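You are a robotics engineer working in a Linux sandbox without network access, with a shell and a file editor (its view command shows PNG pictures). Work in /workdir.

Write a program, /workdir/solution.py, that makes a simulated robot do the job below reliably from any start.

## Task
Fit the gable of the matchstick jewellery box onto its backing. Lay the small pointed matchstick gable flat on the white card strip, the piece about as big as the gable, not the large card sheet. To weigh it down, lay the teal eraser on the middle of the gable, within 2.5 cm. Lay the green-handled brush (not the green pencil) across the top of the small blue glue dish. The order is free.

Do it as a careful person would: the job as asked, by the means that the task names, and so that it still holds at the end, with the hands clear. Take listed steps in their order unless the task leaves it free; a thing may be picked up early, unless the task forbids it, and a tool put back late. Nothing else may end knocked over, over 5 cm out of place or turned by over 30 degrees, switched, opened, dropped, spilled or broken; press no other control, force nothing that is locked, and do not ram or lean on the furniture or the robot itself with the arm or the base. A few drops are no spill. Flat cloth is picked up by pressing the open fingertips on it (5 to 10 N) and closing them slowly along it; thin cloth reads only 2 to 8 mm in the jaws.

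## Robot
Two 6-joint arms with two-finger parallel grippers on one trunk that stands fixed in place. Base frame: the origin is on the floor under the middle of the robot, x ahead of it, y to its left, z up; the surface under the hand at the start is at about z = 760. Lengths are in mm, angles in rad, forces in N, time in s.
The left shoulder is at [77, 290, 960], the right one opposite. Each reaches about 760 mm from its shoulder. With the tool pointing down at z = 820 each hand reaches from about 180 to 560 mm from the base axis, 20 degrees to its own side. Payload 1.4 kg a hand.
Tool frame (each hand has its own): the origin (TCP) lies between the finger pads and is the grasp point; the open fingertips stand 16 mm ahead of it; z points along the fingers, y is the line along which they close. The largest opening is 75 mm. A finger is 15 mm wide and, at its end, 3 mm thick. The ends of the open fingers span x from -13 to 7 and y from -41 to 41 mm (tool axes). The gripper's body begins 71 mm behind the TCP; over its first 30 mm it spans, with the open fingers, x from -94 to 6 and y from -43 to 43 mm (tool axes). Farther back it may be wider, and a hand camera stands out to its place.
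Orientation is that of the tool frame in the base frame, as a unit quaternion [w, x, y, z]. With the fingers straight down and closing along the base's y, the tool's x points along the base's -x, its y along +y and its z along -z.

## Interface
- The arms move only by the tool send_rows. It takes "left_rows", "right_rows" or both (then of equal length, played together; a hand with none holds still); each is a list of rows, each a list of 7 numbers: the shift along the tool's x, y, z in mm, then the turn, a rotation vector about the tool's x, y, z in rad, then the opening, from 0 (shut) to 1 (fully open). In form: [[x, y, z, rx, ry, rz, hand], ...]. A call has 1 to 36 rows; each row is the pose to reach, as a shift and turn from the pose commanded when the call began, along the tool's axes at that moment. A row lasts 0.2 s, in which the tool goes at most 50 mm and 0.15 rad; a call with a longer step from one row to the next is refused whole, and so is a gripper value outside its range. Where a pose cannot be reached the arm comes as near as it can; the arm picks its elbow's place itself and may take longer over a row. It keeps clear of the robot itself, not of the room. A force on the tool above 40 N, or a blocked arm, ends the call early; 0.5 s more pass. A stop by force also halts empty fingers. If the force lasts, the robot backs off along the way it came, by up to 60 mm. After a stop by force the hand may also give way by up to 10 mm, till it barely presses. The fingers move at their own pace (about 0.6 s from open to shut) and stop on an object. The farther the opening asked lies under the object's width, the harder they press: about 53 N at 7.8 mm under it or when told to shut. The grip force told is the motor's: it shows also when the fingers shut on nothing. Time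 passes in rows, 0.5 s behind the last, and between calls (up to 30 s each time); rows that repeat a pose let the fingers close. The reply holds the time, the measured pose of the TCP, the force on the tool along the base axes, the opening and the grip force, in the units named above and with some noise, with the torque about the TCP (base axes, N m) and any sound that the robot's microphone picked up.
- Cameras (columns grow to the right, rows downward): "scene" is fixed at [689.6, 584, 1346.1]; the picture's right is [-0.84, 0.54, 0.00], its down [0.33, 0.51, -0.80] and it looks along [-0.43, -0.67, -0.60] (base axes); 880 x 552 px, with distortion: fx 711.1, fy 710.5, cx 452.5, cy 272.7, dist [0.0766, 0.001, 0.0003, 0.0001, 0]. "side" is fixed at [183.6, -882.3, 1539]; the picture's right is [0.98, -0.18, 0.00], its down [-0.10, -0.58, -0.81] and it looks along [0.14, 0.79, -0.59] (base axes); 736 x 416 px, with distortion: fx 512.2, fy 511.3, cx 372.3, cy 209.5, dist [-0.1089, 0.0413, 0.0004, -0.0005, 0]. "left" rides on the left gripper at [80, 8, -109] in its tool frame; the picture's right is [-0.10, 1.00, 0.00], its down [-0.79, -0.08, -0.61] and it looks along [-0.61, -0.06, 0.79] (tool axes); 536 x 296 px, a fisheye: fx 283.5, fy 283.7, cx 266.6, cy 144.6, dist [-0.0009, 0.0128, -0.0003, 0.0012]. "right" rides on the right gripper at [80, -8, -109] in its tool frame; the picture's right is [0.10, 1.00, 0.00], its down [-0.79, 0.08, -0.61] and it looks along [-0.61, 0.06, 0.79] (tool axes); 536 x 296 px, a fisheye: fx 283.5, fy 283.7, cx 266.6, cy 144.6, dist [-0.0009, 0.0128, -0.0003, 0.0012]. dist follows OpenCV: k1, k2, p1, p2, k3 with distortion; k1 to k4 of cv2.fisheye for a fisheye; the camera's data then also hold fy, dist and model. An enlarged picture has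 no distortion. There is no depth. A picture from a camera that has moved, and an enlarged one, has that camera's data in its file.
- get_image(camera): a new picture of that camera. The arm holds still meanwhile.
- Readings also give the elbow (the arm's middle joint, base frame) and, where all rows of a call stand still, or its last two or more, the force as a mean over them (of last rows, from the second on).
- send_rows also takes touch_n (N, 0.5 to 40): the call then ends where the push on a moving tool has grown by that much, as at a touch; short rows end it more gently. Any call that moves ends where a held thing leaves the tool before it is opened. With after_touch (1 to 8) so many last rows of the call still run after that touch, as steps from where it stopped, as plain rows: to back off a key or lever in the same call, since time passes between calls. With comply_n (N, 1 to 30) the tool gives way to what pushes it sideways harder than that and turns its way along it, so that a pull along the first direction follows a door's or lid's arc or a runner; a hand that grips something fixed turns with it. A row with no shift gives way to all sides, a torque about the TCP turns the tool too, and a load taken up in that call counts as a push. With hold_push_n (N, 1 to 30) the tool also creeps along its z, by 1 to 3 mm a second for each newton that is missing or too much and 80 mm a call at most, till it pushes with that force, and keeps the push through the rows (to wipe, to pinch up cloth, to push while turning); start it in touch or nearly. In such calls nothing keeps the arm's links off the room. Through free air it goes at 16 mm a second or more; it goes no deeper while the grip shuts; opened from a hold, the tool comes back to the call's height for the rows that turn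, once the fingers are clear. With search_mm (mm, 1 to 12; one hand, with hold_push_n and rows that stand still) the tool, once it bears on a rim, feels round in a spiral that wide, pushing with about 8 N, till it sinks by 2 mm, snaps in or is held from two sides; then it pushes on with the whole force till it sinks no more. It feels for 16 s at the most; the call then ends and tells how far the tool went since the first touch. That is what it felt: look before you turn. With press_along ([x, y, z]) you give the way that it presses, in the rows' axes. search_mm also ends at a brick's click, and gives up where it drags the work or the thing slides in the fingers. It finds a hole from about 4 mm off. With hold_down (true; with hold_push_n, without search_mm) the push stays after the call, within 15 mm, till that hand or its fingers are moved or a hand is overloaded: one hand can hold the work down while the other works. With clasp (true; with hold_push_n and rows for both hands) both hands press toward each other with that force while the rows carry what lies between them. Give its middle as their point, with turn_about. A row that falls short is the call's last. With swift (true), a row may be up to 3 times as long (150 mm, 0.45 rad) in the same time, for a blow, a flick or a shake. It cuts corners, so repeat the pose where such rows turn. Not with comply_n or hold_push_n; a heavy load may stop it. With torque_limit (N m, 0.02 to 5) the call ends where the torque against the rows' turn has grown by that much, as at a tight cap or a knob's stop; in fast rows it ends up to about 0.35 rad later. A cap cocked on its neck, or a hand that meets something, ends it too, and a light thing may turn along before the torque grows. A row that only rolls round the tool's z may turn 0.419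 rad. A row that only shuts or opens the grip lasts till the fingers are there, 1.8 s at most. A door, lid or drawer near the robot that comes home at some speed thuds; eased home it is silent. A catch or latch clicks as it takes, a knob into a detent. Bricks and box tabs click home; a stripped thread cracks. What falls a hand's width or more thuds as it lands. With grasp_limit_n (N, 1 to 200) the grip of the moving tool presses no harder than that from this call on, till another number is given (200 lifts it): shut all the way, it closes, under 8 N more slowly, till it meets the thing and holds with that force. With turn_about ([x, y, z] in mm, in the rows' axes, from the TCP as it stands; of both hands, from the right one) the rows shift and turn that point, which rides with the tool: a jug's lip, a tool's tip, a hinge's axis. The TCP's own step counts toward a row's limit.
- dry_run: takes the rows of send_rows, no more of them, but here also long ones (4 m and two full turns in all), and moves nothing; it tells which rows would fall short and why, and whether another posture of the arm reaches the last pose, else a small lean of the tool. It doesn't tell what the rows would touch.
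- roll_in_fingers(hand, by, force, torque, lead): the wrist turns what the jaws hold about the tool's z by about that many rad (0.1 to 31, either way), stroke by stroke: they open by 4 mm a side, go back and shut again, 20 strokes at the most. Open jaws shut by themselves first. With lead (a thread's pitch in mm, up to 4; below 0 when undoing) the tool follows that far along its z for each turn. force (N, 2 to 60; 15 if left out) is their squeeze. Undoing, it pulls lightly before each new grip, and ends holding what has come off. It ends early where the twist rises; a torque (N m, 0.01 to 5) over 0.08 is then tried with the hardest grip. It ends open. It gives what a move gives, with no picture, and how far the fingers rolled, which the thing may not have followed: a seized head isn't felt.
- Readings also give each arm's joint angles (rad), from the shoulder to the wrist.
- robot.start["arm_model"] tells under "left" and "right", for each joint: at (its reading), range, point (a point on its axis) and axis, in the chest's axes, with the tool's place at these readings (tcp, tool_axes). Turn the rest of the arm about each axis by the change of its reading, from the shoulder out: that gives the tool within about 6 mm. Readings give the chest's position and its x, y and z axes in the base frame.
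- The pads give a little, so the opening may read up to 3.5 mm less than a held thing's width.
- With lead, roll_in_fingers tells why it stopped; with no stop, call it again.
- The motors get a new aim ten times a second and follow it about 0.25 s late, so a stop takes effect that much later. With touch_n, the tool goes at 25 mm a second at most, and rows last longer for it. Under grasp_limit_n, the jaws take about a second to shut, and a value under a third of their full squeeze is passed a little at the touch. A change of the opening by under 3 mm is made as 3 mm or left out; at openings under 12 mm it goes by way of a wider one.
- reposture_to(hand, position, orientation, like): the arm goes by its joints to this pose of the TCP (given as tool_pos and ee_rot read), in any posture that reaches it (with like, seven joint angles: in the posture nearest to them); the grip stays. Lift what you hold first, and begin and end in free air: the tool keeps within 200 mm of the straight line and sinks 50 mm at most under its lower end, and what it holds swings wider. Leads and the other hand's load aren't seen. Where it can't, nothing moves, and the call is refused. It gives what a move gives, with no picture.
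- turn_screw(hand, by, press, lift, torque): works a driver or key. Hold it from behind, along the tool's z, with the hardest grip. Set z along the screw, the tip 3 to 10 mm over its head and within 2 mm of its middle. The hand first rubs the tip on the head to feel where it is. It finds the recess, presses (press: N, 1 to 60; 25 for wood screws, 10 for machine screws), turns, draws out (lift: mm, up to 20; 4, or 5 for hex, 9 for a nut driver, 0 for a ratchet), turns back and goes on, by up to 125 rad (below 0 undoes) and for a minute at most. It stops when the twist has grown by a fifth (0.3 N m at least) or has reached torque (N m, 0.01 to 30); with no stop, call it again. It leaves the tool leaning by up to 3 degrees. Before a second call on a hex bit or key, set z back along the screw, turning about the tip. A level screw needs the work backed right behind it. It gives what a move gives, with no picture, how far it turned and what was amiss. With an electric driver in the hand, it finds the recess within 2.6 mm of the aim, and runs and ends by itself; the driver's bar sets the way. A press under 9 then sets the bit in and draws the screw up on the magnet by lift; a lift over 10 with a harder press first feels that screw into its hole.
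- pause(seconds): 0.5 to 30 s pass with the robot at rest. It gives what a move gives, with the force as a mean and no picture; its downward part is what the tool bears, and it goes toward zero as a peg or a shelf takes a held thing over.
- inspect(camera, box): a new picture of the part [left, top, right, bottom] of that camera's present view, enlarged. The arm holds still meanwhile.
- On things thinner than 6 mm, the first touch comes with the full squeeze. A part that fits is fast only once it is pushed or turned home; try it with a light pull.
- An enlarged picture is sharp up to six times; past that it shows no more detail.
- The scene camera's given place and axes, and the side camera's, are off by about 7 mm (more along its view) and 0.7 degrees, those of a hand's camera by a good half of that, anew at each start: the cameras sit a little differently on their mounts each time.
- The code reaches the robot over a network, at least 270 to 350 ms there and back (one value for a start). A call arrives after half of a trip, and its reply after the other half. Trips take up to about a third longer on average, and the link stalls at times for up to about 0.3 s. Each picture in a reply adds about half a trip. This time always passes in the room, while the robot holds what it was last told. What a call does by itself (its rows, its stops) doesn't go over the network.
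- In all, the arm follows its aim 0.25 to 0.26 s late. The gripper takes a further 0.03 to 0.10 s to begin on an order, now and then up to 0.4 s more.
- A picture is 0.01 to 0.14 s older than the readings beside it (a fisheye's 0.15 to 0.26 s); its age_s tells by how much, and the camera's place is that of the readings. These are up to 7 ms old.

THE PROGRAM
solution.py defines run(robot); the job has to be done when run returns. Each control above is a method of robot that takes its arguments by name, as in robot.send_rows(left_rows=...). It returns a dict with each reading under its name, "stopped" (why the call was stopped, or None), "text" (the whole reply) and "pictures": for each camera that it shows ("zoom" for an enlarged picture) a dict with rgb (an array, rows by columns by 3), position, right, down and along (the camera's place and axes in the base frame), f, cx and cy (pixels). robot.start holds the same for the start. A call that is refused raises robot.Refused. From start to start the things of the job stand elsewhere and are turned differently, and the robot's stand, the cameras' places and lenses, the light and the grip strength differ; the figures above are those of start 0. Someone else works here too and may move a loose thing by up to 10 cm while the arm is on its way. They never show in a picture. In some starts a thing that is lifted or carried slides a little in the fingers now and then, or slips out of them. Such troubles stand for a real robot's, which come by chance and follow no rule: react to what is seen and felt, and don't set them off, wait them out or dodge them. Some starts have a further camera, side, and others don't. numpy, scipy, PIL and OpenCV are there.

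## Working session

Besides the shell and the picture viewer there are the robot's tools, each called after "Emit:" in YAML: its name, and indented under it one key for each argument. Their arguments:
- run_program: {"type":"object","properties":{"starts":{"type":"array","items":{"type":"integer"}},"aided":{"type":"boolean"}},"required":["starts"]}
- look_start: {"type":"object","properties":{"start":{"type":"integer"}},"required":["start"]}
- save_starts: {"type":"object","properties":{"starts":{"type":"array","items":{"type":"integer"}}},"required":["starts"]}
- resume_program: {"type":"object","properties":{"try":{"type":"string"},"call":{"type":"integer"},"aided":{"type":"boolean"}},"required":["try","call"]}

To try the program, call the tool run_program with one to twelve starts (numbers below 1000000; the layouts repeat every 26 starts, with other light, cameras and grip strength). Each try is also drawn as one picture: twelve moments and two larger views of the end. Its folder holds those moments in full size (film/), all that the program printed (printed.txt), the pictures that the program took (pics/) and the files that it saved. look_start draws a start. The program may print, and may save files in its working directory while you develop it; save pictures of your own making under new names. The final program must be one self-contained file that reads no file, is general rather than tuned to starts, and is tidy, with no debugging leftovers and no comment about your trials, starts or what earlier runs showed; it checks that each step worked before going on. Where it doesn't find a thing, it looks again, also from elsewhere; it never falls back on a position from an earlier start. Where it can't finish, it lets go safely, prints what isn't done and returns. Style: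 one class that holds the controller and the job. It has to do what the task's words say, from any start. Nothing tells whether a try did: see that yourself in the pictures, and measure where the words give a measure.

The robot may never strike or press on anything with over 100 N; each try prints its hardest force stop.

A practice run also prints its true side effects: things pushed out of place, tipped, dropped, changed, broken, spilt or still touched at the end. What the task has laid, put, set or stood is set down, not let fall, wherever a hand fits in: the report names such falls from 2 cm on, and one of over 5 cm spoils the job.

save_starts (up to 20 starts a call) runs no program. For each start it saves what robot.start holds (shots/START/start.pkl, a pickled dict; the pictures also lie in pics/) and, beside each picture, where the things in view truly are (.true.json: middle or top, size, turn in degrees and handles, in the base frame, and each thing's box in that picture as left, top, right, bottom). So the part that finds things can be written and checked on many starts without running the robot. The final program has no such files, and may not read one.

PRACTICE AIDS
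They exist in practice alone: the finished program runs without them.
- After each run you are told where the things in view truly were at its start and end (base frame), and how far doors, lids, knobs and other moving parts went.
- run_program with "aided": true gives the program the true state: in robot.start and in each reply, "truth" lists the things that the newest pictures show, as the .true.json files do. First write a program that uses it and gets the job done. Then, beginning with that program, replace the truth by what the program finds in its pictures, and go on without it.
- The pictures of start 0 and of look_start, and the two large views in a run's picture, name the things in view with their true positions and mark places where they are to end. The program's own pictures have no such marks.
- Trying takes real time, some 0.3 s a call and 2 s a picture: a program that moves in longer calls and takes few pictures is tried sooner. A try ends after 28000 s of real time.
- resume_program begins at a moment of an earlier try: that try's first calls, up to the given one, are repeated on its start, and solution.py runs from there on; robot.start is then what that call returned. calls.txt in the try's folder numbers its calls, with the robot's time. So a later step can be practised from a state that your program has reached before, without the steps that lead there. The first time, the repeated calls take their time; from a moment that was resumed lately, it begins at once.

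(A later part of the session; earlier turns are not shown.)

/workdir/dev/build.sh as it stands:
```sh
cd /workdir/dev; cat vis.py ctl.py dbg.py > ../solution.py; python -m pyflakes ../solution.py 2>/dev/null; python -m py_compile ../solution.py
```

Emit:
run_program:
  starts: [115,116,117,118,119,120,121,122,123,124,125,126]

```text
start 115: the program ran to its end; ended at 242 s after 162 calls; force stops 0; side effects: none; picture: runs/035_start115/film.png
truly, at the start (base frame, mm): matchstick gable middle [277.0, -36.0, 762.0], turned -28.0 degrees; card strip middle [400.0, 100.0, 760.0], its own corners [[364.0, 114.0, 760.0], [368.0, 78.0, 760.0], [436.0, 86.0, 760.0], [432.0, 122.0, 760.0]], 100% lying open; eraser middle [455.0, 109.0, 766.0], turned -90.0 degrees; glue brush middle [323.0, -160.0, 764.0], turned 145.0 degrees; glue dish middle [519.0, -123.0, 773.0], turned 123.0 degrees; long matchstick panel middle [588.0, 62.0, 763.0], turned -90.0 degrees; varnish brush middle [602.0, -344.0, 766.0], turned -4.0 degrees; match middle [516.0, 301.0, 761.0], turned -66.0 degrees; match middle [530.0, 290.0, 761.0], turned -71.0 degrees; paint brush middle [596.0, -393.0, 765.0], turned 7.0 degrees; match middle [526.0, 306.0, 764.0], turned 33.0 degrees; match middle [556.0, 274.0, 761.0], turned -43.0 degrees; match middle [536.0, 319.0, 761.0], turned 113.0 degrees; match middle [536.0, 323.0, 764.0], turned 7.0 degrees; match middle [521.0, 336.0, 761.0], turned -92.0 degrees; match middle [574.0, 290.0, 761.0], turned 106.0 degrees
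truly, at the end (base frame, mm): matchstick gable middle [409.0, 102.0, 762.0], turned 83.0 degrees; card strip middle [403.0, 100.0, 760.0], its own corners [[367.0, 114.0, 760.0], [372.0, 77.0, 760.0], [439.0, 85.0, 760.0], [435.0, 122.0, 760.0]], 100% lying open; eraser middle [404.0, 100.0, 769.0], turned 6.0 degrees; glue brush middle [518.0, -126.0, 790.0], turned 87.0 degrees; glue dish middle [519.0, -123.0, 773.0], turned 123.0 degrees; match middle [516.0, 376.0, 761.0], turned -88.0 degrees; match middle [516.0, 301.0, 761.0], turned -66.0 degrees; match middle [521.0, 336.0, 761.0], turned -92.0 degrees; match middle [526.0, 306.0, 764.0], turned 33.0 degrees; match middle [533.0, 351.0, 761.0], turned -79.0 degrees; match middle [536.0, 365.0, 764.0], turned 65.0 degrees; match middle [535.0, 374.0, 764.0], turned 65.0 degrees; match middle [536.0, 323.0, 764.0], turned 7.0 degrees; match middle [530.0, 290.0, 761.0], turned -71.0 degrees; match middle [536.0, 319.0, 761.0], turned 113.0 degrees; match middle [544.0, 377.0, 761.0], turned 94.0 degrees
Done: the brush on the dish.
Done: the gable on the card.
Done: the eraser on the gable.

start 116: the program ran to its end; ended at 600 s after 418 calls; force stops 0; side effects: none; picture: runs/035_start116/film.png
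truly, at the start (base frame, mm): matchstick gable middle [447.0, -52.0, 762.0], turned 70.0 degrees; card strip middle [400.0, 50.0, 760.0], its own corners [[364.0, 64.0, 760.0], [368.0, 27.0, 760.0], [436.0, 35.0, 760.0], [432.0, 72.0, 760.0]], 100% lying open; eraser middle [361.0, 116.0, 766.0], turned -90.0 degrees; glue brush middle [332.0, -205.0, 764.0], turned 129.0 degrees; glue dish middle [595.0, -216.0, 773.0], turned 170.0 degrees; long matchstick panel middle [588.0, 12.0, 763.0], turned -90.0 degrees; match middle [516.0, 251.0, 761.0], turned -66.0 degrees; match middle [530.0, 240.0, 761.0], turned -71.0 degrees; varnish brush middle [602.0, -394.0, 766.0], turned -4.0 degrees; match middle [526.0, 256.0, 764.0], turned 33.0 degrees; match middle [556.0, 224.0, 761.0], turned -43.0 degrees; match middle [536.0, 268.0, 761.0], turned 113.0 degrees; match middle [536.0, 273.0, 764.0], turned 7.0 degrees; paint brush middle [596.0, -443.0, 765.0], turned 7.0 degrees; match middle [574.0, 240.0, 761.0], turned 106.0 degrees; match middle [587.0, 224.0, 761.0], turned -114.0 degrees
truly, at the end (base frame, mm): matchstick gable middle [405.0, 49.0, 762.0], turned 87.0 degrees; card strip middle [399.0, 44.0, 760.0], its own corners [[362.0, 57.0, 760.0], [368.0, 20.0, 760.0], [435.0, 30.0, 760.0], [429.0, 67.0, 760.0]], 100% lying open; eraser middle [402.0, 45.0, 769.0], turned 11.0 degrees; glue brush middle [598.0, -217.0, 790.0], turned 116.0 degrees; glue dish middle [595.0, -216.0, 773.0], turned 170.0 degrees; match middle [516.0, 326.0, 761.0], turned -88.0 degrees; match middle [521.0, 286.0, 761.0], turned -92.0 degrees; match middle [535.0, 324.0, 764.0], turned 64.0 degrees; match middle [516.0, 251.0, 761.0], turned -66.0 degrees; match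 middle [536.0, 315.0, 764.0], turned 65.0 degrees; match middle [533.0, 301.0, 761.0], turned -79.0 degrees; match middle [526.0, 256.0, 764.0], turned 33.0 degrees; match middle [544.0, 327.0, 761.0], turned 94.0 degrees; match middle [536.0, 273.0, 764.0], turned 7.0 degrees; matchbox middle [545.0, 395.0, 767.0], turned 8.0 degrees; match middle [536.0, 268.0, 761.0], turned 113.0 degrees
truly, parts that move: blue matchbox tray slides from 0 (shut) to 40 (open) mm: 0 at the start, 0 to 0 on the way, 0 at the end; green matchbox tray slides from 0 (shut) to 40 (open) mm: 0 at the start, 0 to 0 on the way, 0 at the end; tweezer leg turns from 0 (shut) to 4 (open) degrees: -0 at the start, -0 to -0 on the way, -0 at the end
brush: the brush is no longer under the hand
Done: the brush on the dish.
Done: the gable on the card.
Done: the eraser on the gable.

start 117: the program ran to its end; ended at 263 s after 174 calls; force stops 0; side effects: none; picture: runs/035_start117/film.png
truly, at the start (base frame, mm): matchstick gable middle [264.0, 71.0, 762.0], turned -19.0 degrees; card strip middle [350.0, 150.0, 760.0], its own corners [[314.0, 164.0, 760.0], [318.0, 128.0, 760.0], [386.0, 136.0, 760.0], [382.0, 172.0, 760.0]], 100% lying open; eraser middle [401.0, 286.0, 766.0], turned -90.0 degrees; glue brush middle [339.0, -145.0, 764.0], turned 57.0 degrees; glue dish middle [456.0, -58.0, 773.0], turned 35.0 degrees; match middle [466.0, 351.0, 761.0], turned -66.0 degrees; match middle [480.0, 340.0, 761.0], turned -71.0 degrees; match middle [476.0, 356.0, 764.0], turned 33.0 degrees; match middle [506.0, 324.0, 761.0], turned -43.0 degrees; match middle [471.0, 386.0, 761.0], turned -92.0 degrees; match middle [486.0, 373.0, 764.0], turned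 7.0 degrees; match middle [524.0, 340.0, 761.0], turned 106.0 degrees; match middle [537.0, 324.0, 761.0], turned -114.0 degrees; match middle [528.0, 347.0, 764.0], turned 84.0 degrees; match middle [483.0, 401.0, 761.0], turned -79.0 degrees; long matchstick panel middle [538.0, 112.0, 763.0], turned -90.0 degrees
truly, at the end (base frame, mm): matchstick gable middle [354.0, 153.0, 762.0], turned 84.0 degrees; card strip middle [346.0, 149.0, 760.0], its own corners [[311.0, 164.0, 760.0], [315.0, 127.0, 760.0], [382.0, 135.0, 760.0], [378.0, 172.0, 760.0]], 100% lying open; eraser middle [352.0, 149.0, 769.0], turned -174.0 degrees; glue brush middle [455.0, -59.0, 790.0], turned 108.0 degrees; glue dish middle [456.0, -58.0, 773.0], turned 35.0 degrees; match middle [466.0, 351.0, 761.0], turned -66.0 degrees; match middle [476.0, 356.0, 764.0], turned 33.0 degrees; match middle [471.0, 386.0, 761.0], turned -92.0 degrees; match middle [480.0, 340.0, 761.0], turned -71.0 degrees; match middle [486.0, 373.0, 764.0], turned 7.0 degrees; match middle [486.0, 369.0, 761.0], turned 113.0 degrees; match middle [466.0, 426.0, 761.0], turned -88.0 degrees; match middle [483.0, 401.0, 761.0], turned -79.0 degrees; match middle [486.0, 415.0, 764.0], turned 65.0 degrees; match middle [485.0, 424.0, 764.0], turned 65.0 degrees; match middle [506.0, 324.0, 761.0], turned -43.0 degrees
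truly, parts that move: tweezer leg turns from 0 (shut) to 4 (open) degrees: -0 at the start, -0 to -0 on the way, -0 at the end
brush: the brush is no longer under the hand
Done: the brush on the dish.
Done: the gable on the card.
Done: the eraser on the gable.

start 118: the program ran to its end; ended at 424 s after 291 calls; force stops 0; side effects: none; picture: runs/035_start118/film.png
truly, at the start (base frame, mm): matchstick gable middle [276.0, 12.0, 762.0], turned -14.0 degrees; card strip middle [400.0, 150.0, 760.0], its own corners [[364.0, 164.0, 760.0], [369.0, 127.0, 760.0], [436.0, 135.0, 760.0], [432.0, 172.0, 760.0]], 100% lying open; eraser middle [348.0, 170.0, 766.0], turned -90.0 degrees; glue brush middle [405.0, -119.0, 764.0], turned -84.0 degrees; glue dish middle [538.0, -135.0, 774.0], turned 95.0 degrees; long matchstick panel middle [588.0, 112.0, 763.0], turned -90.0 degrees; varnish brush middle [602.0, -294.0, 766.0], turned -4.0 degrees; paint brush middle [596.0, -343.0, 765.0], turned 7.0 degrees; match middle [516.0, 351.0, 761.0], turned -66.0 degrees; match middle [530.0, 340.0, 761.0], turned -71.0 degrees; match middle [526.0, 356.0, 764.0], turned 33.0 degrees; match middle [556.0, 324.0, 761.0], turned -43.0 degrees; match middle [536.0, 368.0, 761.0], turned 113.0 degrees; match middle [536.0, 373.0, 764.0], turned 7.0 degrees; match middle [521.0, 386.0, 761.0], turned -92.0 degrees; match middle [574.0, 340.0, 761.0], turned 106.0 degrees
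truly, at the end (base frame, mm): matchstick gable middle [404.0, 151.0, 762.0], turned 85.0 degrees; card strip middle [400.0, 150.0, 760.0], its own corners [[364.0, 165.0, 760.0], [369.0, 128.0, 760.0], [436.0, 136.0, 760.0], [432.0, 173.0, 760.0]], 100% lying open; eraser middle [398.0, 148.0, 769.0], turned 8.0 degrees; glue brush middle [538.0, -133.0, 791.0], turned -92.0 degrees; glue dish middle [536.0, -135.0, 774.0], turned 94.0 degrees; match middle [516.0, 351.0, 761.0], turned -66.0 degrees; match middle [526.0, 356.0, 764.0], turned 33.0 degrees; match middle [521.0, 386.0, 761.0], turned -92.0 degrees; match middle [530.0, 340.0, 761.0], turned -71.0 degrees; match middle [516.0, 426.0, 761.0], turned -88.0 degrees; match middle [536.0, 373.0, 764.0], turned 7.0 degrees; match middle [536.0, 368.0, 761.0], turned 113.0 degrees; match middle [533.0, 401.0, 761.0], turned -79.0 degrees; match middle [536.0, 415.0, 764.0], turned 65.0 degrees; match middle [535.0, 424.0, 764.0], turned 64.0 degrees; match middle [552.0, 387.0, 761.0], turned 91.0 degrees
truly, parts that move: tweezer leg turns from 0 (shut) to 4 (open) degrees: -0 at the start, -0 to -0 on the way, -0 at the end
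eraser: the eraser is not in the fingers
eraser: the eraser is not in the fingers
eraser: the eraser is not in the fingers
Done: the brush on the dish.
Done: the gable on the card.
Done: the eraser on the gable.

start 119: the program ran to its end; ended at 308 s after 221 calls; force stops 0; side effects: none; picture: runs/035_start119/film.png
truly, at the start (base frame, mm): matchstick gable middle [347.0, -39.0, 762.0], turned 34.0 degrees; card strip middle [400.0, 100.0, 760.0], its own corners [[364.0, 114.0, 760.0], [368.0, 78.0, 760.0], [436.0, 86.0, 760.0], [432.0, 122.0, 760.0]], 100% lying open; eraser middle [480.0, 249.0, 766.0], turned -90.0 degrees; glue brush middle [330.0, -100.0, 764.0], turned 5.0 degrees; glue dish middle [515.0, -112.0, 773.0], turned -179.0 degrees; match middle [516.0, 301.0, 761.0], turned -66.0 degrees; match middle [526.0, 306.0, 764.0], turned 33.0 degrees; match middle [556.0, 274.0, 761.0], turned -43.0 degrees; match middle [536.0, 323.0, 764.0], turned 7.0 degrees; long matchstick panel middle [588.0, 62.0, 763.0], turned -90.0 degrees; match middle [516.0, 376.0, 761.0], turned -88.0 degrees; match middle [578.0, 297.0, 764.0], turned 84.0 degrees; match middle [587.0, 274.0, 761.0], turned -114.0 degrees; match middle [536.0, 365.0, 764.0], turned 65.0 degrees; match middle [563.0, 336.0, 764.0], turned 23.0 degrees; match middle [535.0, 374.0, 764.0], turned 65.0 degrees
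truly, at the end (base frame, mm): matchstick gable middle [404.0, 101.0, 762.0], turned 84.0 degrees; card strip middle [400.0, 100.0, 760.0], its own corners [[364.0, 114.0, 760.0], [369.0, 77.0, 760.0], [436.0, 86.0, 760.0], [432.0, 123.0, 760.0]], 100% lying open; eraser middle [401.0, 99.0, 769.0], turned -175.0 degrees; glue brush middle [513.0, -114.0, 790.0], turned 31.0 degrees; glue dish middle [514.0, -112.0, 773.0], turned -178.0 degrees; match middle [516.0, 301.0, 761.0], turned -66.0 degrees; match middle [516.0, 376.0, 761.0], turned -88.0 degrees; match middle [521.0, 336.0, 761.0], turned -92.0 degrees; match middle [526.0, 306.0, 764.0], turned 33.0 degrees; match middle [533.0, 351.0, 761.0], turned -79.0 degrees; match middle [530.0, 290.0, 761.0], turned -71.0 degrees; match middle [536.0, 323.0, 764.0], turned 7.0 degrees; match middle [536.0, 319.0, 761.0], turned 113.0 degrees; match middle [536.0, 365.0, 764.0], turned 65.0 degrees; match middle [535.0, 374.0, 764.0], turned 65.0 degrees; match middle [544.0, 377.0, 761.0], turned 94.0 degrees
truly, parts that move: blue matchbox tray slides from 0 (shut) to 40 (open) mm: 0 at the start, 0 to 0 on the way, 0 at the end; tweezer leg turns from 0 (shut) to 4 (open) degrees: -0 at the start, -0 to -0 on the way, -0 at the end
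gable: the gable is no longer under the hand
eraser: the eraser is not in the fingers
Done: the brush on the dish.
Done: the gable on the card.
Done: the eraser on the gable.

start 120: the program ran to its end; ended at 222 s after 155 calls; force stops 0; side effects: none; picture: runs/035_start120/film.png
truly, at the start (base frame, mm): matchstick gable middle [289.0, 61.0, 762.0], turned -127.0 degrees; card strip middle [400.0, 150.0, 760.0], its own corners [[364.0, 164.0, 760.0], [369.0, 127.0, 760.0], [436.0, 135.0, 760.0], [432.0, 172.0, 760.0]], 100% lying open; eraser middle [433.0, 310.0, 766.0], turned -90.0 degrees; glue brush middle [341.0, -64.0, 764.0], turned -158.0 degrees; glue dish middle [544.0, -90.0, 773.0], turned 169.0 degrees; match middle [516.0, 351.0, 761.0], turned -66.0 degrees; match middle [530.0, 340.0, 761.0], turned -71.0 degrees; match middle [526.0, 356.0, 764.0], turned 33.0 degrees; match middle [556.0, 324.0, 761.0], turned -43.0 degrees; match middle [536.0, 368.0, 761.0], turned 113.0 degrees; match middle [521.0, 386.0, 761.0], turned -92.0 degrees; match middle [536.0, 373.0, 764.0], turned 7.0 degrees; match middle [574.0, 340.0, 761.0], turned 106.0 degrees; match middle [587.0, 324.0, 761.0], turned -114.0 degrees; match middle [533.0, 401.0, 761.0], turned -79.0 degrees; match middle [578.0, 347.0, 764.0], turned 84.0 degrees
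truly, at the end (base frame, mm): matchstick gable middle [397.0, 152.0, 762.0], turned -95.0 degrees; card strip middle [403.0, 145.0, 760.0], its own corners [[367.0, 160.0, 760.0], [371.0, 123.0, 760.0], [439.0, 130.0, 760.0], [435.0, 167.0, 760.0]], 100% lying open; eraser middle [399.0, 154.0, 769.0], turned -172.0 degrees; glue brush middle [551.0, -90.0, 790.0], turned -167.0 degrees; glue dish middle [542.0, -92.0, 773.0], turned 167.0 degrees; match middle [516.0, 351.0, 761.0], turned -66.0 degrees; match middle [526.0, 356.0, 764.0], turned 33.0 degrees; match middle [521.0, 386.0, 761.0], turned -92.0 degrees; match middle [530.0, 340.0, 761.0], turned -71.0 degrees; match middle [516.0, 426.0, 761.0], turned -88.0 degrees; match middle [536.0, 368.0, 761.0], turned 113.0 degrees; match middle [536.0, 373.0, 764.0], turned 7.0 degrees; match middle [533.0, 401.0, 761.0], turned -79.0 degrees; match middle [536.0, 415.0, 764.0], turned 65.0 degrees; match middle [535.0, 424.0, 764.0], turned 64.0 degrees; match middle [556.0, 324.0, 761.0], turned -43.0 degrees
Done: the brush on the dish.
Done: the gable on the card.
Done: the eraser on the gable.

start 121: the program ran to its end; ended at 282 s after 188 calls; force stops 0; side effects: none; picture: runs/035_start121/film.png
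truly, at the start (base frame, mm): matchstick gable middle [240.0, 68.0, 762.0], turned -30.0 degrees; card strip middle [350.0, 50.0, 760.0], its own corners [[314.0, 64.0, 760.0], [318.0, 27.0, 760.0], [386.0, 35.0, 760.0], [382.0, 72.0, 760.0]], 100% lying open; eraser middle [333.0, 166.0, 766.0], turned -90.0 degrees; glue brush middle [370.0, -246.0, 764.0], turned -7.0 degrees; glue dish middle [545.0, -237.0, 773.0], turned 9.0 degrees; match middle [466.0, 251.0, 761.0], turned -66.0 degrees; match middle [480.0, 240.0, 761.0], turned -71.0 degrees; match middle [476.0, 256.0, 764.0], turned 33.0 degrees; match middle [506.0, 224.0, 761.0], turned -43.0 degrees; long matchstick panel middle [538.0, 12.0, 763.0], turned -90.0 degrees; match middle [486.0, 268.0, 761.0], turned 113.0 degrees; match middle [486.0, 273.0, 764.0], turned 7.0 degrees; match middle [471.0, 286.0, 761.0], turned -92.0 degrees; match middle [524.0, 240.0, 761.0], turned 106.0 degrees; match middle [537.0, 224.0, 761.0], turned -114.0 degrees; match middle [528.0, 247.0, 764.0], turned 84.0 degrees
truly, at the end (base frame, mm): matchstick gable middle [349.0, 49.0, 762.0], turned -97.0 degrees; card strip middle [350.0, 50.0, 760.0], its own corners [[314.0, 65.0, 760.0], [318.0, 28.0, 760.0], [386.0, 36.0, 760.0], [381.0, 73.0, 760.0]], 100% lying open; eraser middle [348.0, 51.0, 769.0], turned 6.0 degrees; glue brush middle [546.0, -233.0, 790.0], turned -101.0 degrees; glue dish middle [544.0, -237.0, 773.0], turned 8.0 degrees; match middle [466.0, 326.0, 761.0], turned -88.0 degrees; match middle [471.0, 286.0, 761.0], turned -92.0 degrees; match middle [485.0, 324.0, 764.0], turned 64.0 degrees; match middle [486.0, 315.0, 764.0], turned 65.0 degrees; match middle [483.0,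 301.0, 761.0], turned -79.0 degrees; match middle [466.0, 251.0, 761.0], turned -66.0 degrees; match middle [476.0, 256.0, 764.0], turned 33.0 degrees; match middle [494.0, 327.0, 761.0], turned 94.0 degrees; match middle [486.0, 273.0, 764.0], turned 7.0 degrees; match middle [486.0, 268.0, 761.0], turned 113.0 degrees; matchbox middle [495.0, 395.0, 767.0], turned 8.0 degrees
brush: the brush is no longer under the hand
Done: the brush on the dish.
Done: the gable on the card.
Done: the eraser on the gable.

start 122: the program ran to its end; ended at 265 s after 184 calls; force stops 0; side effects: none; picture: runs/035_start122/film.png
truly, at the start (base frame, mm): matchstick gable middle [301.0, 118.0, 762.0], turned -80.0 degrees; card strip middle [400.0, 100.0, 760.0], its own corners [[364.0, 114.0, 760.0], [368.0, 77.0, 760.0], [436.0, 85.0, 760.0], [432.0, 122.0, 760.0]], 100% lying open; eraser middle [418.0, 265.0, 766.0], turned -90.0 degrees; glue brush middle [454.0, -54.0, 764.0], turned 86.0 degrees; glue dish middle [529.0, -181.0, 774.0], turned -111.0 degrees; match middle [516.0, 301.0, 761.0], turned -66.0 degrees; match middle [530.0, 290.0, 761.0], turned -71.0 degrees; match middle [526.0, 306.0, 764.0], turned 33.0 degrees; match middle [556.0, 274.0, 761.0], turned -43.0 degrees; match middle [521.0, 336.0, 761.0], turned -92.0 degrees; match middle [536.0, 318.0, 761.0], turned 113.0 degrees; match middle [536.0, 323.0, 764.0], turned 7.0 degrees; match middle [574.0, 290.0, 761.0], turned 106.0 degrees; match middle [533.0, 351.0, 761.0], turned -79.0 degrees; match middle [578.0, 297.0, 764.0], turned 84.0 degrees; match middle [587.0, 274.0, 761.0], turned -114.0 degrees
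truly, at the end (base frame, mm): matchstick gable middle [400.0, 99.0, 762.0], turned -94.0 degrees; card strip middle [402.0, 99.0, 760.0], its own corners [[366.0, 113.0, 760.0], [371.0, 76.0, 760.0], [438.0, 84.0, 760.0], [434.0, 121.0, 760.0]], 100% lying open; eraser middle [398.0, 102.0, 769.0], turned -169.0 degrees; glue brush middle [529.0, -186.0, 791.0], turned 103.0 degrees; glue dish middle [529.0, -181.0, 774.0], turned -110.0 degrees; match middle [516.0, 301.0, 761.0], turned -66.0 degrees; match middle [516.0, 376.0, 761.0], turned -88.0 degrees; match middle [521.0, 336.0, 761.0], turned -92.0 degrees; match middle [526.0, 306.0, 764.0], turned 33.0 degrees; match middle [533.0, 351.0, 761.0], turned -79.0 degrees; match middle [530.0, 290.0, 761.0], turned -71.0 degrees; match middle [536.0, 323.0, 764.0], turned 7.0 degrees; match middle [536.0, 318.0, 761.0], turned 113.0 degrees; match middle [536.0, 365.0, 764.0], turned 65.0 degrees; match middle [535.0, 374.0, 764.0], turned 64.0 degrees; match middle [544.0, 377.0, 761.0], turned 94.0 degrees
Done: the brush on the dish.
Done: the gable on the card.
Done: the eraser on the gable.

start 123: the program ran to its end; ended at 333 s after 217 calls; force stops 0; side effects: none; picture: runs/035_start123/film.png
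truly, at the start (base frame, mm): matchstick gable middle [289.0, 63.0, 762.0], turned -114.0 degrees; card strip middle [400.0, 100.0, 760.0], its own corners [[364.0, 114.0, 760.0], [368.0, 78.0, 760.0], [436.0, 86.0, 760.0], [432.0, 122.0, 760.0]], 100% lying open; eraser middle [433.0, 233.0, 766.0], turned -90.0 degrees; glue brush middle [315.0, -67.0, 764.0], turned 15.0 degrees; glue dish middle [496.0, -132.0, 773.0], turned -46.0 degrees; match middle [516.0, 301.0, 761.0], turned -66.0 degrees; match middle [530.0, 290.0, 761.0], turned -71.0 degrees; match middle [526.0, 306.0, 764.0], turned 33.0 degrees; match middle [556.0, 274.0, 761.0], turned -43.0 degrees; long matchstick panel middle [588.0, 62.0, 763.0], turned -90.0 degrees; match middle [536.0, 319.0, 761.0], turned 113.0 degrees; match middle [536.0, 323.0, 764.0], turned 7.0 degrees; match middle [521.0, 336.0, 761.0], turned -92.0 degrees; match middle [574.0, 290.0, 761.0], turned 106.0 degrees; match middle [587.0, 274.0, 761.0], turned -114.0 degrees; match middle [578.0, 297.0, 764.0], turned 84.0 degrees
truly, at the end (base frame, mm): matchstick gable middle [399.0, 103.0, 762.0], turned -96.0 degrees; card strip middle [401.0, 100.0, 760.0], its own corners [[365.0, 114.0, 760.0], [369.0, 77.0, 760.0], [437.0, 85.0, 760.0], [432.0, 122.0, 760.0]], 100% lying open; eraser middle [397.0, 105.0, 769.0], turned -172.0 degrees; glue brush middle [496.0, -130.0, 790.0], turned -42.0 degrees; glue dish middle [496.0, -132.0, 773.0], turned -46.0 degrees; match middle [516.0, 376.0, 761.0], turned -88.0 degrees; match middle [516.0, 301.0, 761.0], turned -66.0 degrees; match middle [521.0, 336.0, 761.0], turned -92.0 degrees; match middle [526.0, 306.0, 764.0], turned 33.0 degrees; match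 middle [533.0, 351.0, 761.0], turned -79.0 degrees; match middle [536.0, 323.0, 764.0], turned 7.0 degrees; match middle [530.0, 290.0, 761.0], turned -71.0 degrees; match middle [536.0, 365.0, 764.0], turned 65.0 degrees; match middle [535.0, 374.0, 764.0], turned 65.0 degrees; match middle [536.0, 319.0, 761.0], turned 113.0 degrees; match middle [544.0, 377.0, 761.0], turned 94.0 degrees
gable: cannot see the gable
gable: cannot see the gable
Done: the brush on the dish.
Done: the gable on the card.
Done: the eraser on the gable.

start 124: the program ran to its end; ended at 282 s after 191 calls; force stops 0; side effects: none; picture: runs/035_start124/film.png
truly, at the start (base frame, mm): matchstick gable middle [304.0, 85.0, 762.0], turned -166.0 degrees; card strip middle [350.0, 150.0, 760.0], its own corners [[314.0, 164.0, 760.0], [319.0, 127.0, 760.0], [386.0, 135.0, 760.0], [382.0, 172.0, 760.0]], 100% lying open; eraser middle [365.0, 294.0, 766.0], turned -90.0 degrees; glue brush middle [307.0, -86.0, 764.0], turned 141.0 degrees; glue dish middle [486.0, -91.0, 773.0], turned 179.0 degrees; match middle [466.0, 351.0, 761.0], turned -66.0 degrees; match middle [480.0, 340.0, 761.0], turned -71.0 degrees; match middle [476.0, 356.0, 764.0], turned 33.0 degrees; match middle [506.0, 324.0, 761.0], turned -43.0 degrees; match middle [486.0, 368.0, 761.0], turned 113.0 degrees; match middle [471.0, 386.0, 761.0], turned -92.0 degrees; match middle [486.0, 373.0, 764.0], turned 7.0 degrees; match middle [524.0, 340.0, 761.0], turned 106.0 degrees; match middle [483.0, 401.0, 761.0], turned -79.0 degrees; match middle [537.0, 324.0, 761.0], turned -114.0 degrees; match middle [528.0, 347.0, 764.0], turned 84.0 degrees
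truly, at the end (base frame, mm): matchstick gable middle [349.0, 152.0, 762.0], turned -96.0 degrees; card strip middle [348.0, 157.0, 760.0], its own corners [[312.0, 171.0, 760.0], [317.0, 134.0, 760.0], [384.0, 143.0, 760.0], [380.0, 180.0, 760.0]], 100% lying open; eraser middle [351.0, 152.0, 769.0], turned -174.0 degrees; glue brush middle [489.0, -93.0, 790.0], turned 134.0 degrees; glue dish middle [486.0, -91.0, 773.0], turned 179.0 degrees; match middle [466.0, 351.0, 761.0], turned -66.0 degrees; match middle [476.0, 356.0, 764.0], turned 33.0 degrees; match middle [471.0, 386.0, 761.0], turned -92.0 degrees; match middle [480.0, 340.0, 761.0], turned -71.0 degrees; match middle [486.0, 373.0, 764.0], turned 7.0 degrees; match middle [486.0, 368.0, 761.0], turned 113.0 degrees; match middle [466.0, 426.0, 761.0], turned -88.0 degrees; match middle [483.0, 401.0, 761.0], turned -79.0 degrees; match middle [486.0, 415.0, 764.0], turned 65.0 degrees; match middle [485.0, 424.0, 764.0], turned 64.0 degrees; match middle [506.0, 324.0, 761.0], turned -43.0 degrees
truly, parts that move: tweezer leg turns from 0 (shut) to 4 (open) degrees: -0 at the start, -0 to -0 on the way, -0 at the end
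Done: the brush on the dish.
Done: the gable on the card.
Done: the eraser on the gable.

start 125: the program ran to its end; ended at 427 s after 280 calls; force stops 0; side effects: none; picture: runs/035_start125/film.png
truly, at the start (base frame, mm): matchstick gable middle [268.0, -24.0, 762.0], turned 167.0 degrees; card strip middle [350.0, 100.0, 760.0], its own corners [[314.0, 114.0, 760.0], [318.0, 78.0, 760.0], [386.0, 86.0, 760.0], [382.0, 122.0, 760.0]], 100% lying open; eraser middle [409.0, 141.0, 766.0], turned -90.0 degrees; glue brush middle [364.0, -251.0, 764.0], turned 89.0 degrees; glue dish middle [506.0, -135.0, 773.0], turned 102.0 degrees; long matchstick panel middle [538.0, 62.0, 763.0], turned -90.0 degrees; varnish brush middle [552.0, -344.0, 766.0], turned -4.0 degrees; match middle [480.0, 290.0, 761.0], turned -71.0 degrees; match middle [466.0, 301.0, 761.0], turned -66.0 degrees; match middle [506.0, 274.0, 761.0], turned -43.0 degrees; match middle [476.0, 306.0, 764.0], turned 33.0 degrees; paint brush middle [546.0, -393.0, 765.0], turned 7.0 degrees; match middle [537.0, 274.0, 761.0], turned -114.0 degrees; match middle [486.0, 319.0, 761.0], turned 113.0 degrees; match middle [524.0, 290.0, 761.0], turned 106.0 degrees; match middle [486.0, 323.0, 764.0], turned 7.0 degrees
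truly, at the end (base frame, mm): matchstick gable middle [347.0, 76.0, 762.0], turned -93.0 degrees; card strip middle [353.0, 78.0, 760.0], its own corners [[316.0, 90.0, 760.0], [323.0, 54.0, 760.0], [390.0, 65.0, 760.0], [383.0, 101.0, 760.0]], 100% lying open; eraser middle [345.0, 79.0, 769.0], turned 9.0 degrees; glue brush middle [507.0, -137.0, 790.0], turned 108.0 degrees; glue dish middle [506.0, -135.0, 773.0], turned 102.0 degrees; match middle [466.0, 301.0, 761.0], turned -66.0 degrees; match middle [466.0, 376.0, 761.0], turned -88.0 degrees; match middle [471.0, 336.0, 761.0], turned -92.0 degrees; match middle [476.0, 306.0, 764.0], turned 33.0 degrees; match middle [483.0, 351.0, 761.0], turned -79.0 degrees; match middle [486.0, 323.0, 764.0], turned 7.0 degrees; match middle [486.0, 365.0, 764.0], turned 65.0 degrees; match middle [480.0, 290.0, 761.0], turned -71.0 degrees; match middle [486.0, 319.0, 761.0], turned 113.0 degrees; match middle [485.0, 374.0, 764.0], turned 65.0 degrees; match middle [494.0, 377.0, 761.0], turned 94.0 degrees
truly, parts that move: tweezer leg turns from 0 (shut) to 4 (open) degrees: -0 at the start, -0 to -0 on the way, -0 at the end
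Done: the brush on the dish.
Done: the gable on the card.
Done: the eraser on the gable.

start 126: the program ran to its end; ended at 236 s after 157 calls; force stops 0; side effects: none; picture: runs/035_start126/film.png
truly, at the start (base frame, mm): matchstick gable middle [304.0, 1.0, 762.0], turned -51.0 degrees; card strip middle [400.0, 50.0, 760.0], its own corners [[364.0, 64.0, 760.0], [368.0, 27.0, 760.0], [436.0, 35.0, 760.0], [432.0, 72.0, 760.0]], 100% lying open; eraser middle [368.0, 137.0, 766.0], turned -90.0 degrees; glue brush middle [361.0, -193.0, 764.0], turned -3.0 degrees; glue dish middle [566.0, -165.0, 773.0], turned -118.0 degrees; match middle [516.0, 251.0, 761.0], turned -66.0 degrees; match middle [530.0, 240.0, 761.0], turned -71.0 degrees; match middle [526.0, 256.0, 764.0], turned 33.0 degrees; varnish brush middle [602.0, -394.0, 766.0], turned -4.0 degrees; match middle [556.0, 224.0, 761.0], turned -43.0 degrees; long matchstick panel middle [588.0, 12.0, 763.0], turned -90.0 degrees; match middle [536.0, 268.0, 761.0], turned 113.0 degrees; match middle [521.0, 286.0, 761.0], turned -92.0 degrees; match middle [536.0, 273.0, 764.0], turned 7.0 degrees; paint brush middle [596.0, -443.0, 765.0], turned 7.0 degrees; match middle [574.0, 240.0, 761.0], turned 106.0 degrees
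truly, at the end (base frame, mm): matchstick gable middle [399.0, 50.0, 762.0], turned -96.0 degrees; card strip middle [399.0, 51.0, 760.0], its own corners [[363.0, 65.0, 760.0], [367.0, 28.0, 760.0], [435.0, 36.0, 760.0], [430.0, 73.0, 760.0]], 100% lying open; eraser middle [401.0, 53.0, 769.0], turned 8.0 degrees; glue brush middle [574.0, -166.0, 790.0], turned 0.0 degrees; glue dish middle [566.0, -165.0, 773.0], turned -118.0 degrees; match middle [516.0, 326.0, 761.0], turned -88.0 degrees; match middle [521.0, 286.0, 761.0], turned -92.0 degrees; match middle [516.0, 251.0, 761.0], turned -66.0 degrees; match middle [535.0, 324.0, 764.0], turned 64.0 degrees; match middle [536.0, 315.0, 764.0], turned 65.0 degrees; match middle [533.0, 301.0, 761.0], turned -79.0 degrees; match middle [526.0, 256.0, 764.0], turned 33.0 degrees; match middle [536.0, 273.0, 764.0], turned 7.0 degrees; match middle [544.0, 327.0, 761.0], turned 94.0 degrees; match middle [536.0, 268.0, 761.0], turned 113.0 degrees; matchbox middle [545.0, 395.0, 767.0], turned 8.0 degrees
Done: the brush on the dish.
Done: the gable on the card.
Done: the eraser on the gable.
```

```bash
cd /workdir; md5sum solution.py dev/final.py runs/035_start115/solution.py; ls runs/035_start116 ; head -c 1500 runs/035_start116/calls.txt; for s in 116 118 123 125; do echo == $s; cat runs/035_start$s/printed.txt; ls runs/035_start$s/pics | wc -l; done
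```

```text
c913214544261f814b0771e46314df83  solution.py
c913214544261f814b0771e46314df83  dev/final.py
c913214544261f814b0771e46314df83  runs/035_start115/solution.py
calls.txt
film
film.png
pics
printed.txt
solution.py
1 1.1 s send_rows
2 1.5 s inspect
3 3.5 s send_rows
4 3.8 s inspect
5 5.8 s send_rows
6 6.2 s inspect
7 8.2 s send_rows
8 8.5 s inspect
9 9.9 s send_rows
10 10.3 s inspect
11 11.9 s send_rows
12 12.3 s inspect
13 13.9 s send_rows
14 14.2 s inspect
15 15.8 s send_rows
16 16.1 s inspect
17 16.6 s get_image
18 18.5 s dry_run
19 19.0 s dry_run
20 19.5 s dry_run
21 22.6 s send_rows
22 22.9 s get_image
23 23.5 s inspect
24 26.9 s send_rows
25 27.2 s get_image
26 28.2 s dry_run
27 28.7 s dry_run
28 29.2 s dry_run
29 30.5 s send_rows
30 30.9 s get_image
31 31.8 s dry_run
32 34.6 s send_rows
33 37.2 s send_rows
34 38.5 s send_rows
35 39.9 s send_rows
36 41.1 s send_rows
37 41.5 s get_image
38 44.0 s send_rows
39 45.5 s send_rows
40 48.4 s send_rows
41 51.6 s send_rows
42 51.9 s get_image
43 53.2 s dry_run
44 53.7 s dry_run
45 54.1 s dry_run
46 56.3 s send_rows
47 57.7 s send_rows
48 58.1 s get_image
49 59.1 s dry_run
50 59.6 s dry_run
51 60.2 s dry_run
52 61.5 s send_rows
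53 61.8 s get_image
54 62.7 s dry_run
55 65.6 s send_rows
56 68.2 s send_rows
57 69.5 s send_rows
58 70.9 s send_rows
59 72.1 s send_rows
60 72.4 s get_image
61 74.2 s send_rows
62 75.4 s send_rows
63 76.7 s send_rows
64 77.9 s send_rows
65 79.2 s send_rows
66 80.6 s send_rows
67 80.9 s get_image
68 83.9 s send_rows
69 85.5 s send_rows
70 87.1 s send_rows
71 88.4 s send_rows
72 91.8 s send_rows
73 93.8 s send_rows
74 95.3 s send_rows
75 98.1 s send_rows
76 100.1 s send_rows
77 100.5 s get_image
78 102.4 s send_rows
7== 116
brush: the brush is no longer under the hand
Done: the brush on the dish.
Done: the gable on the card.
Done: the eraser on the gable.
166
== 118
eraser: the eraser is not in the fingers
eraser: the eraser is not in the fingers
eraser: the eraser is not in the fingers
Done: the brush on the dish.
Done: the gable on the card.
Done: the eraser on the gable.
124
== 123
gable: cannot see the gable
gable: cannot see the gable
Done: the brush on the dish.
Done: the gable on the card.
Done: the eraser on the gable.
128
== 125
Done: the brush on the dish.
Done: the gable on the card.
Done: the eraser on the gable.
120
```

View /workdir/runs/035_start116/film.png

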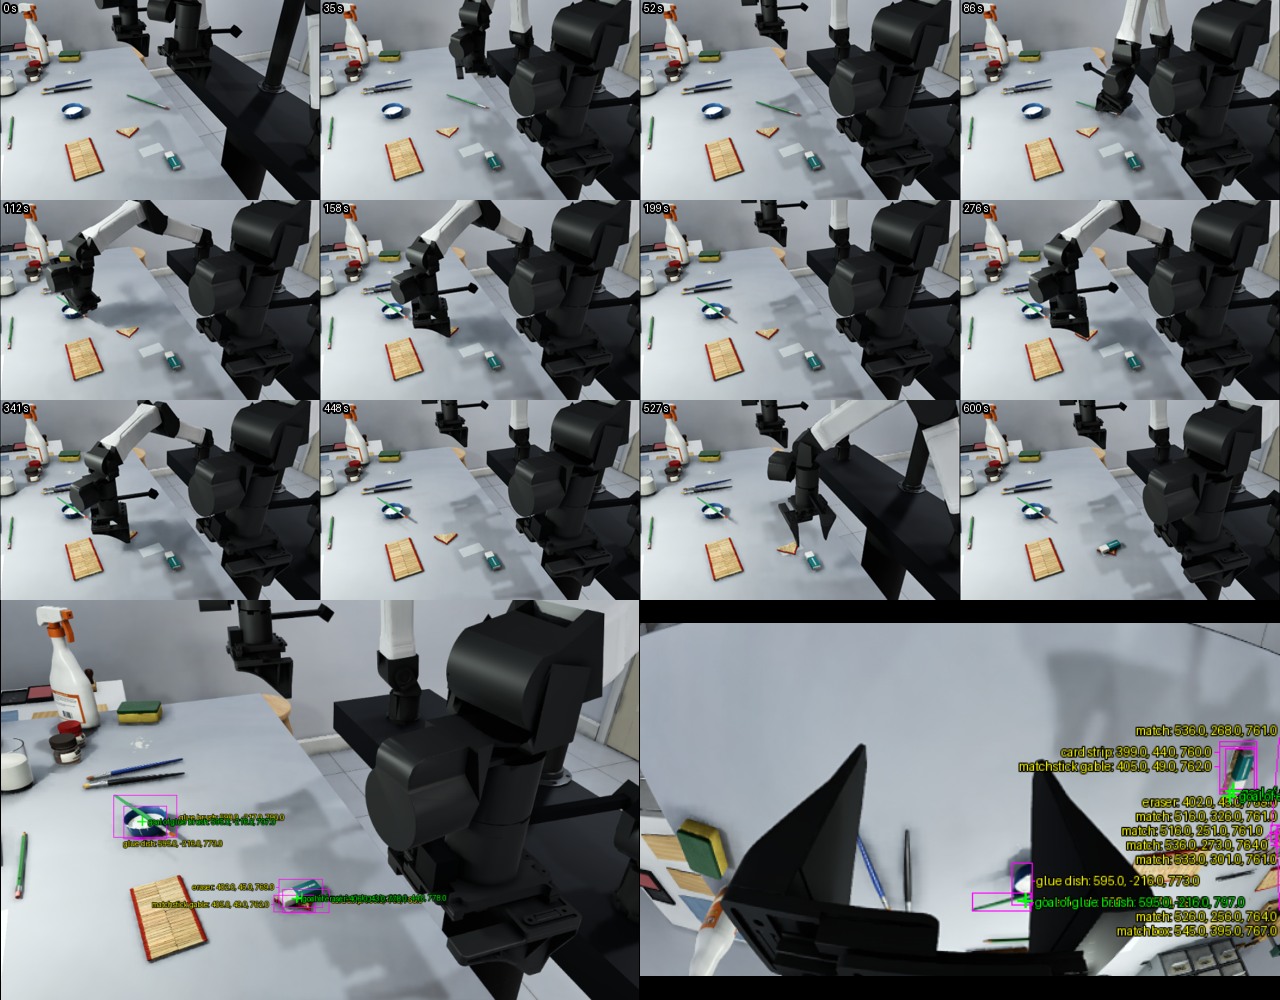

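View /workdir/runs/035_start123/film.png

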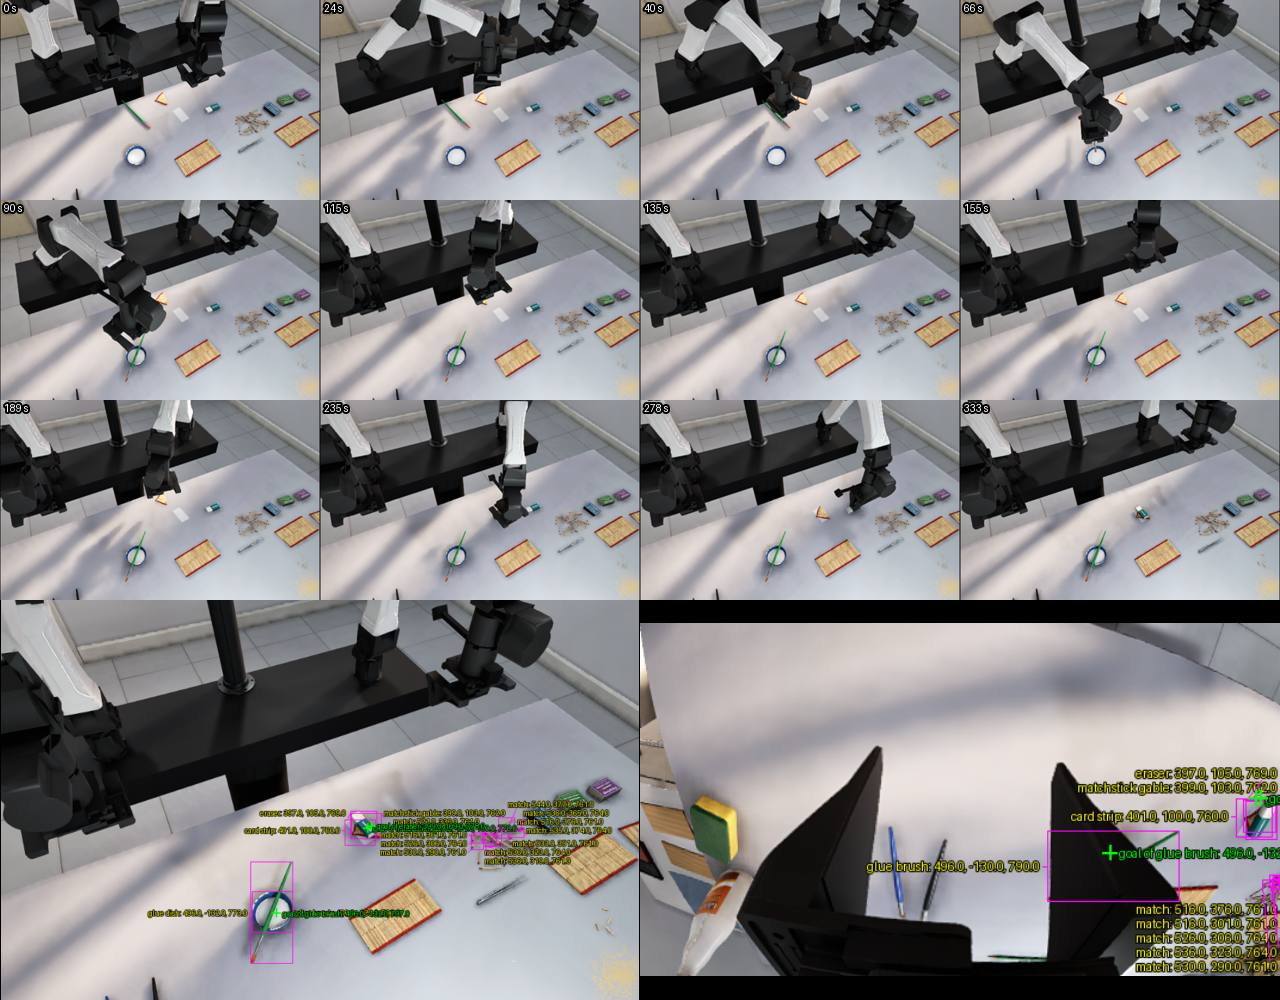

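View /workdir/runs/035_start125/film.png

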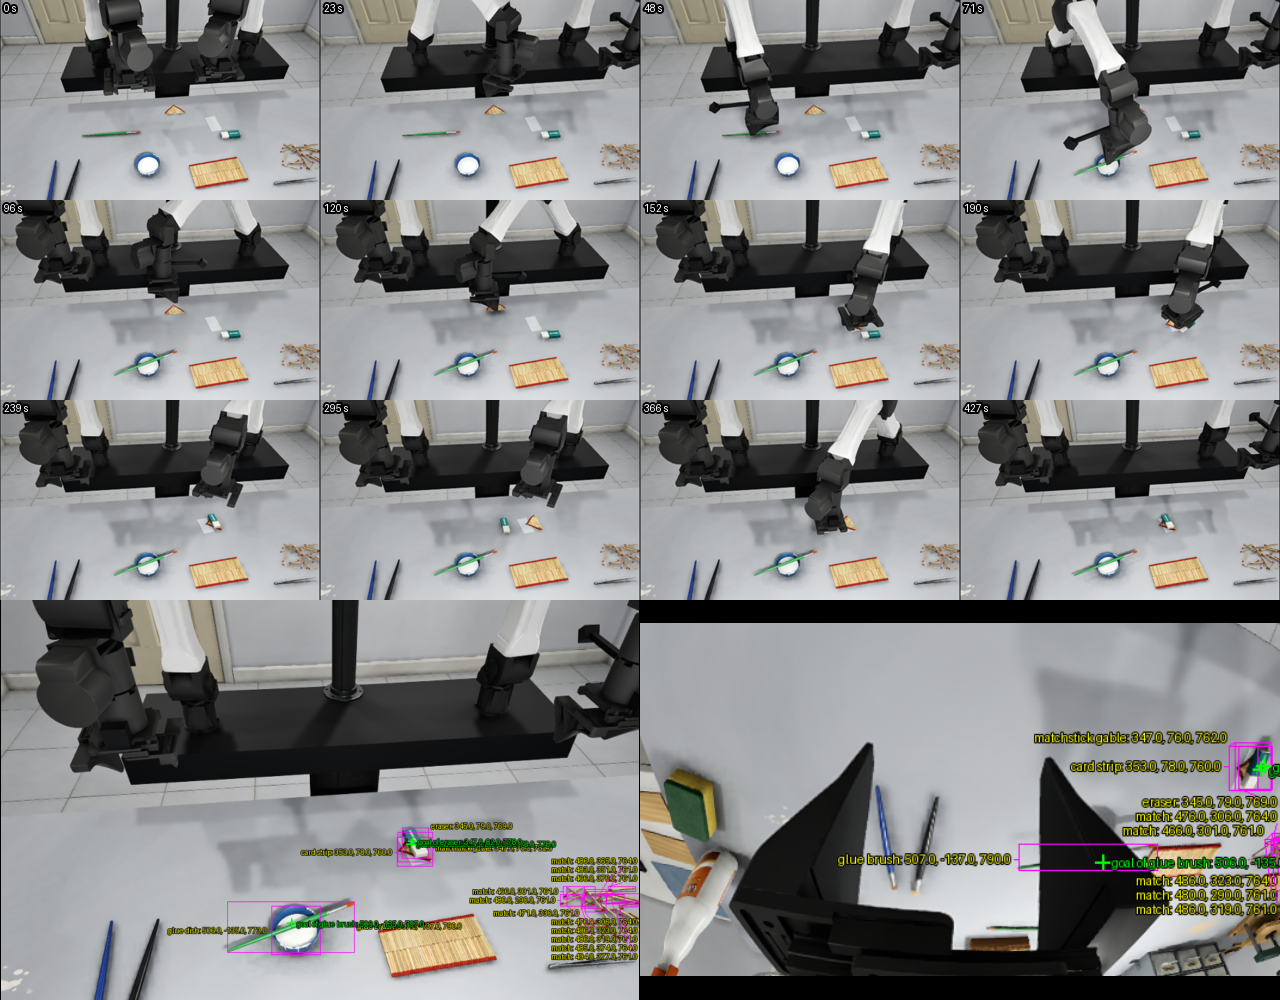

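```bash
cd /workdir/dev; cp final.py final_035.py; sh build.sh
```

```text
(no output)
```

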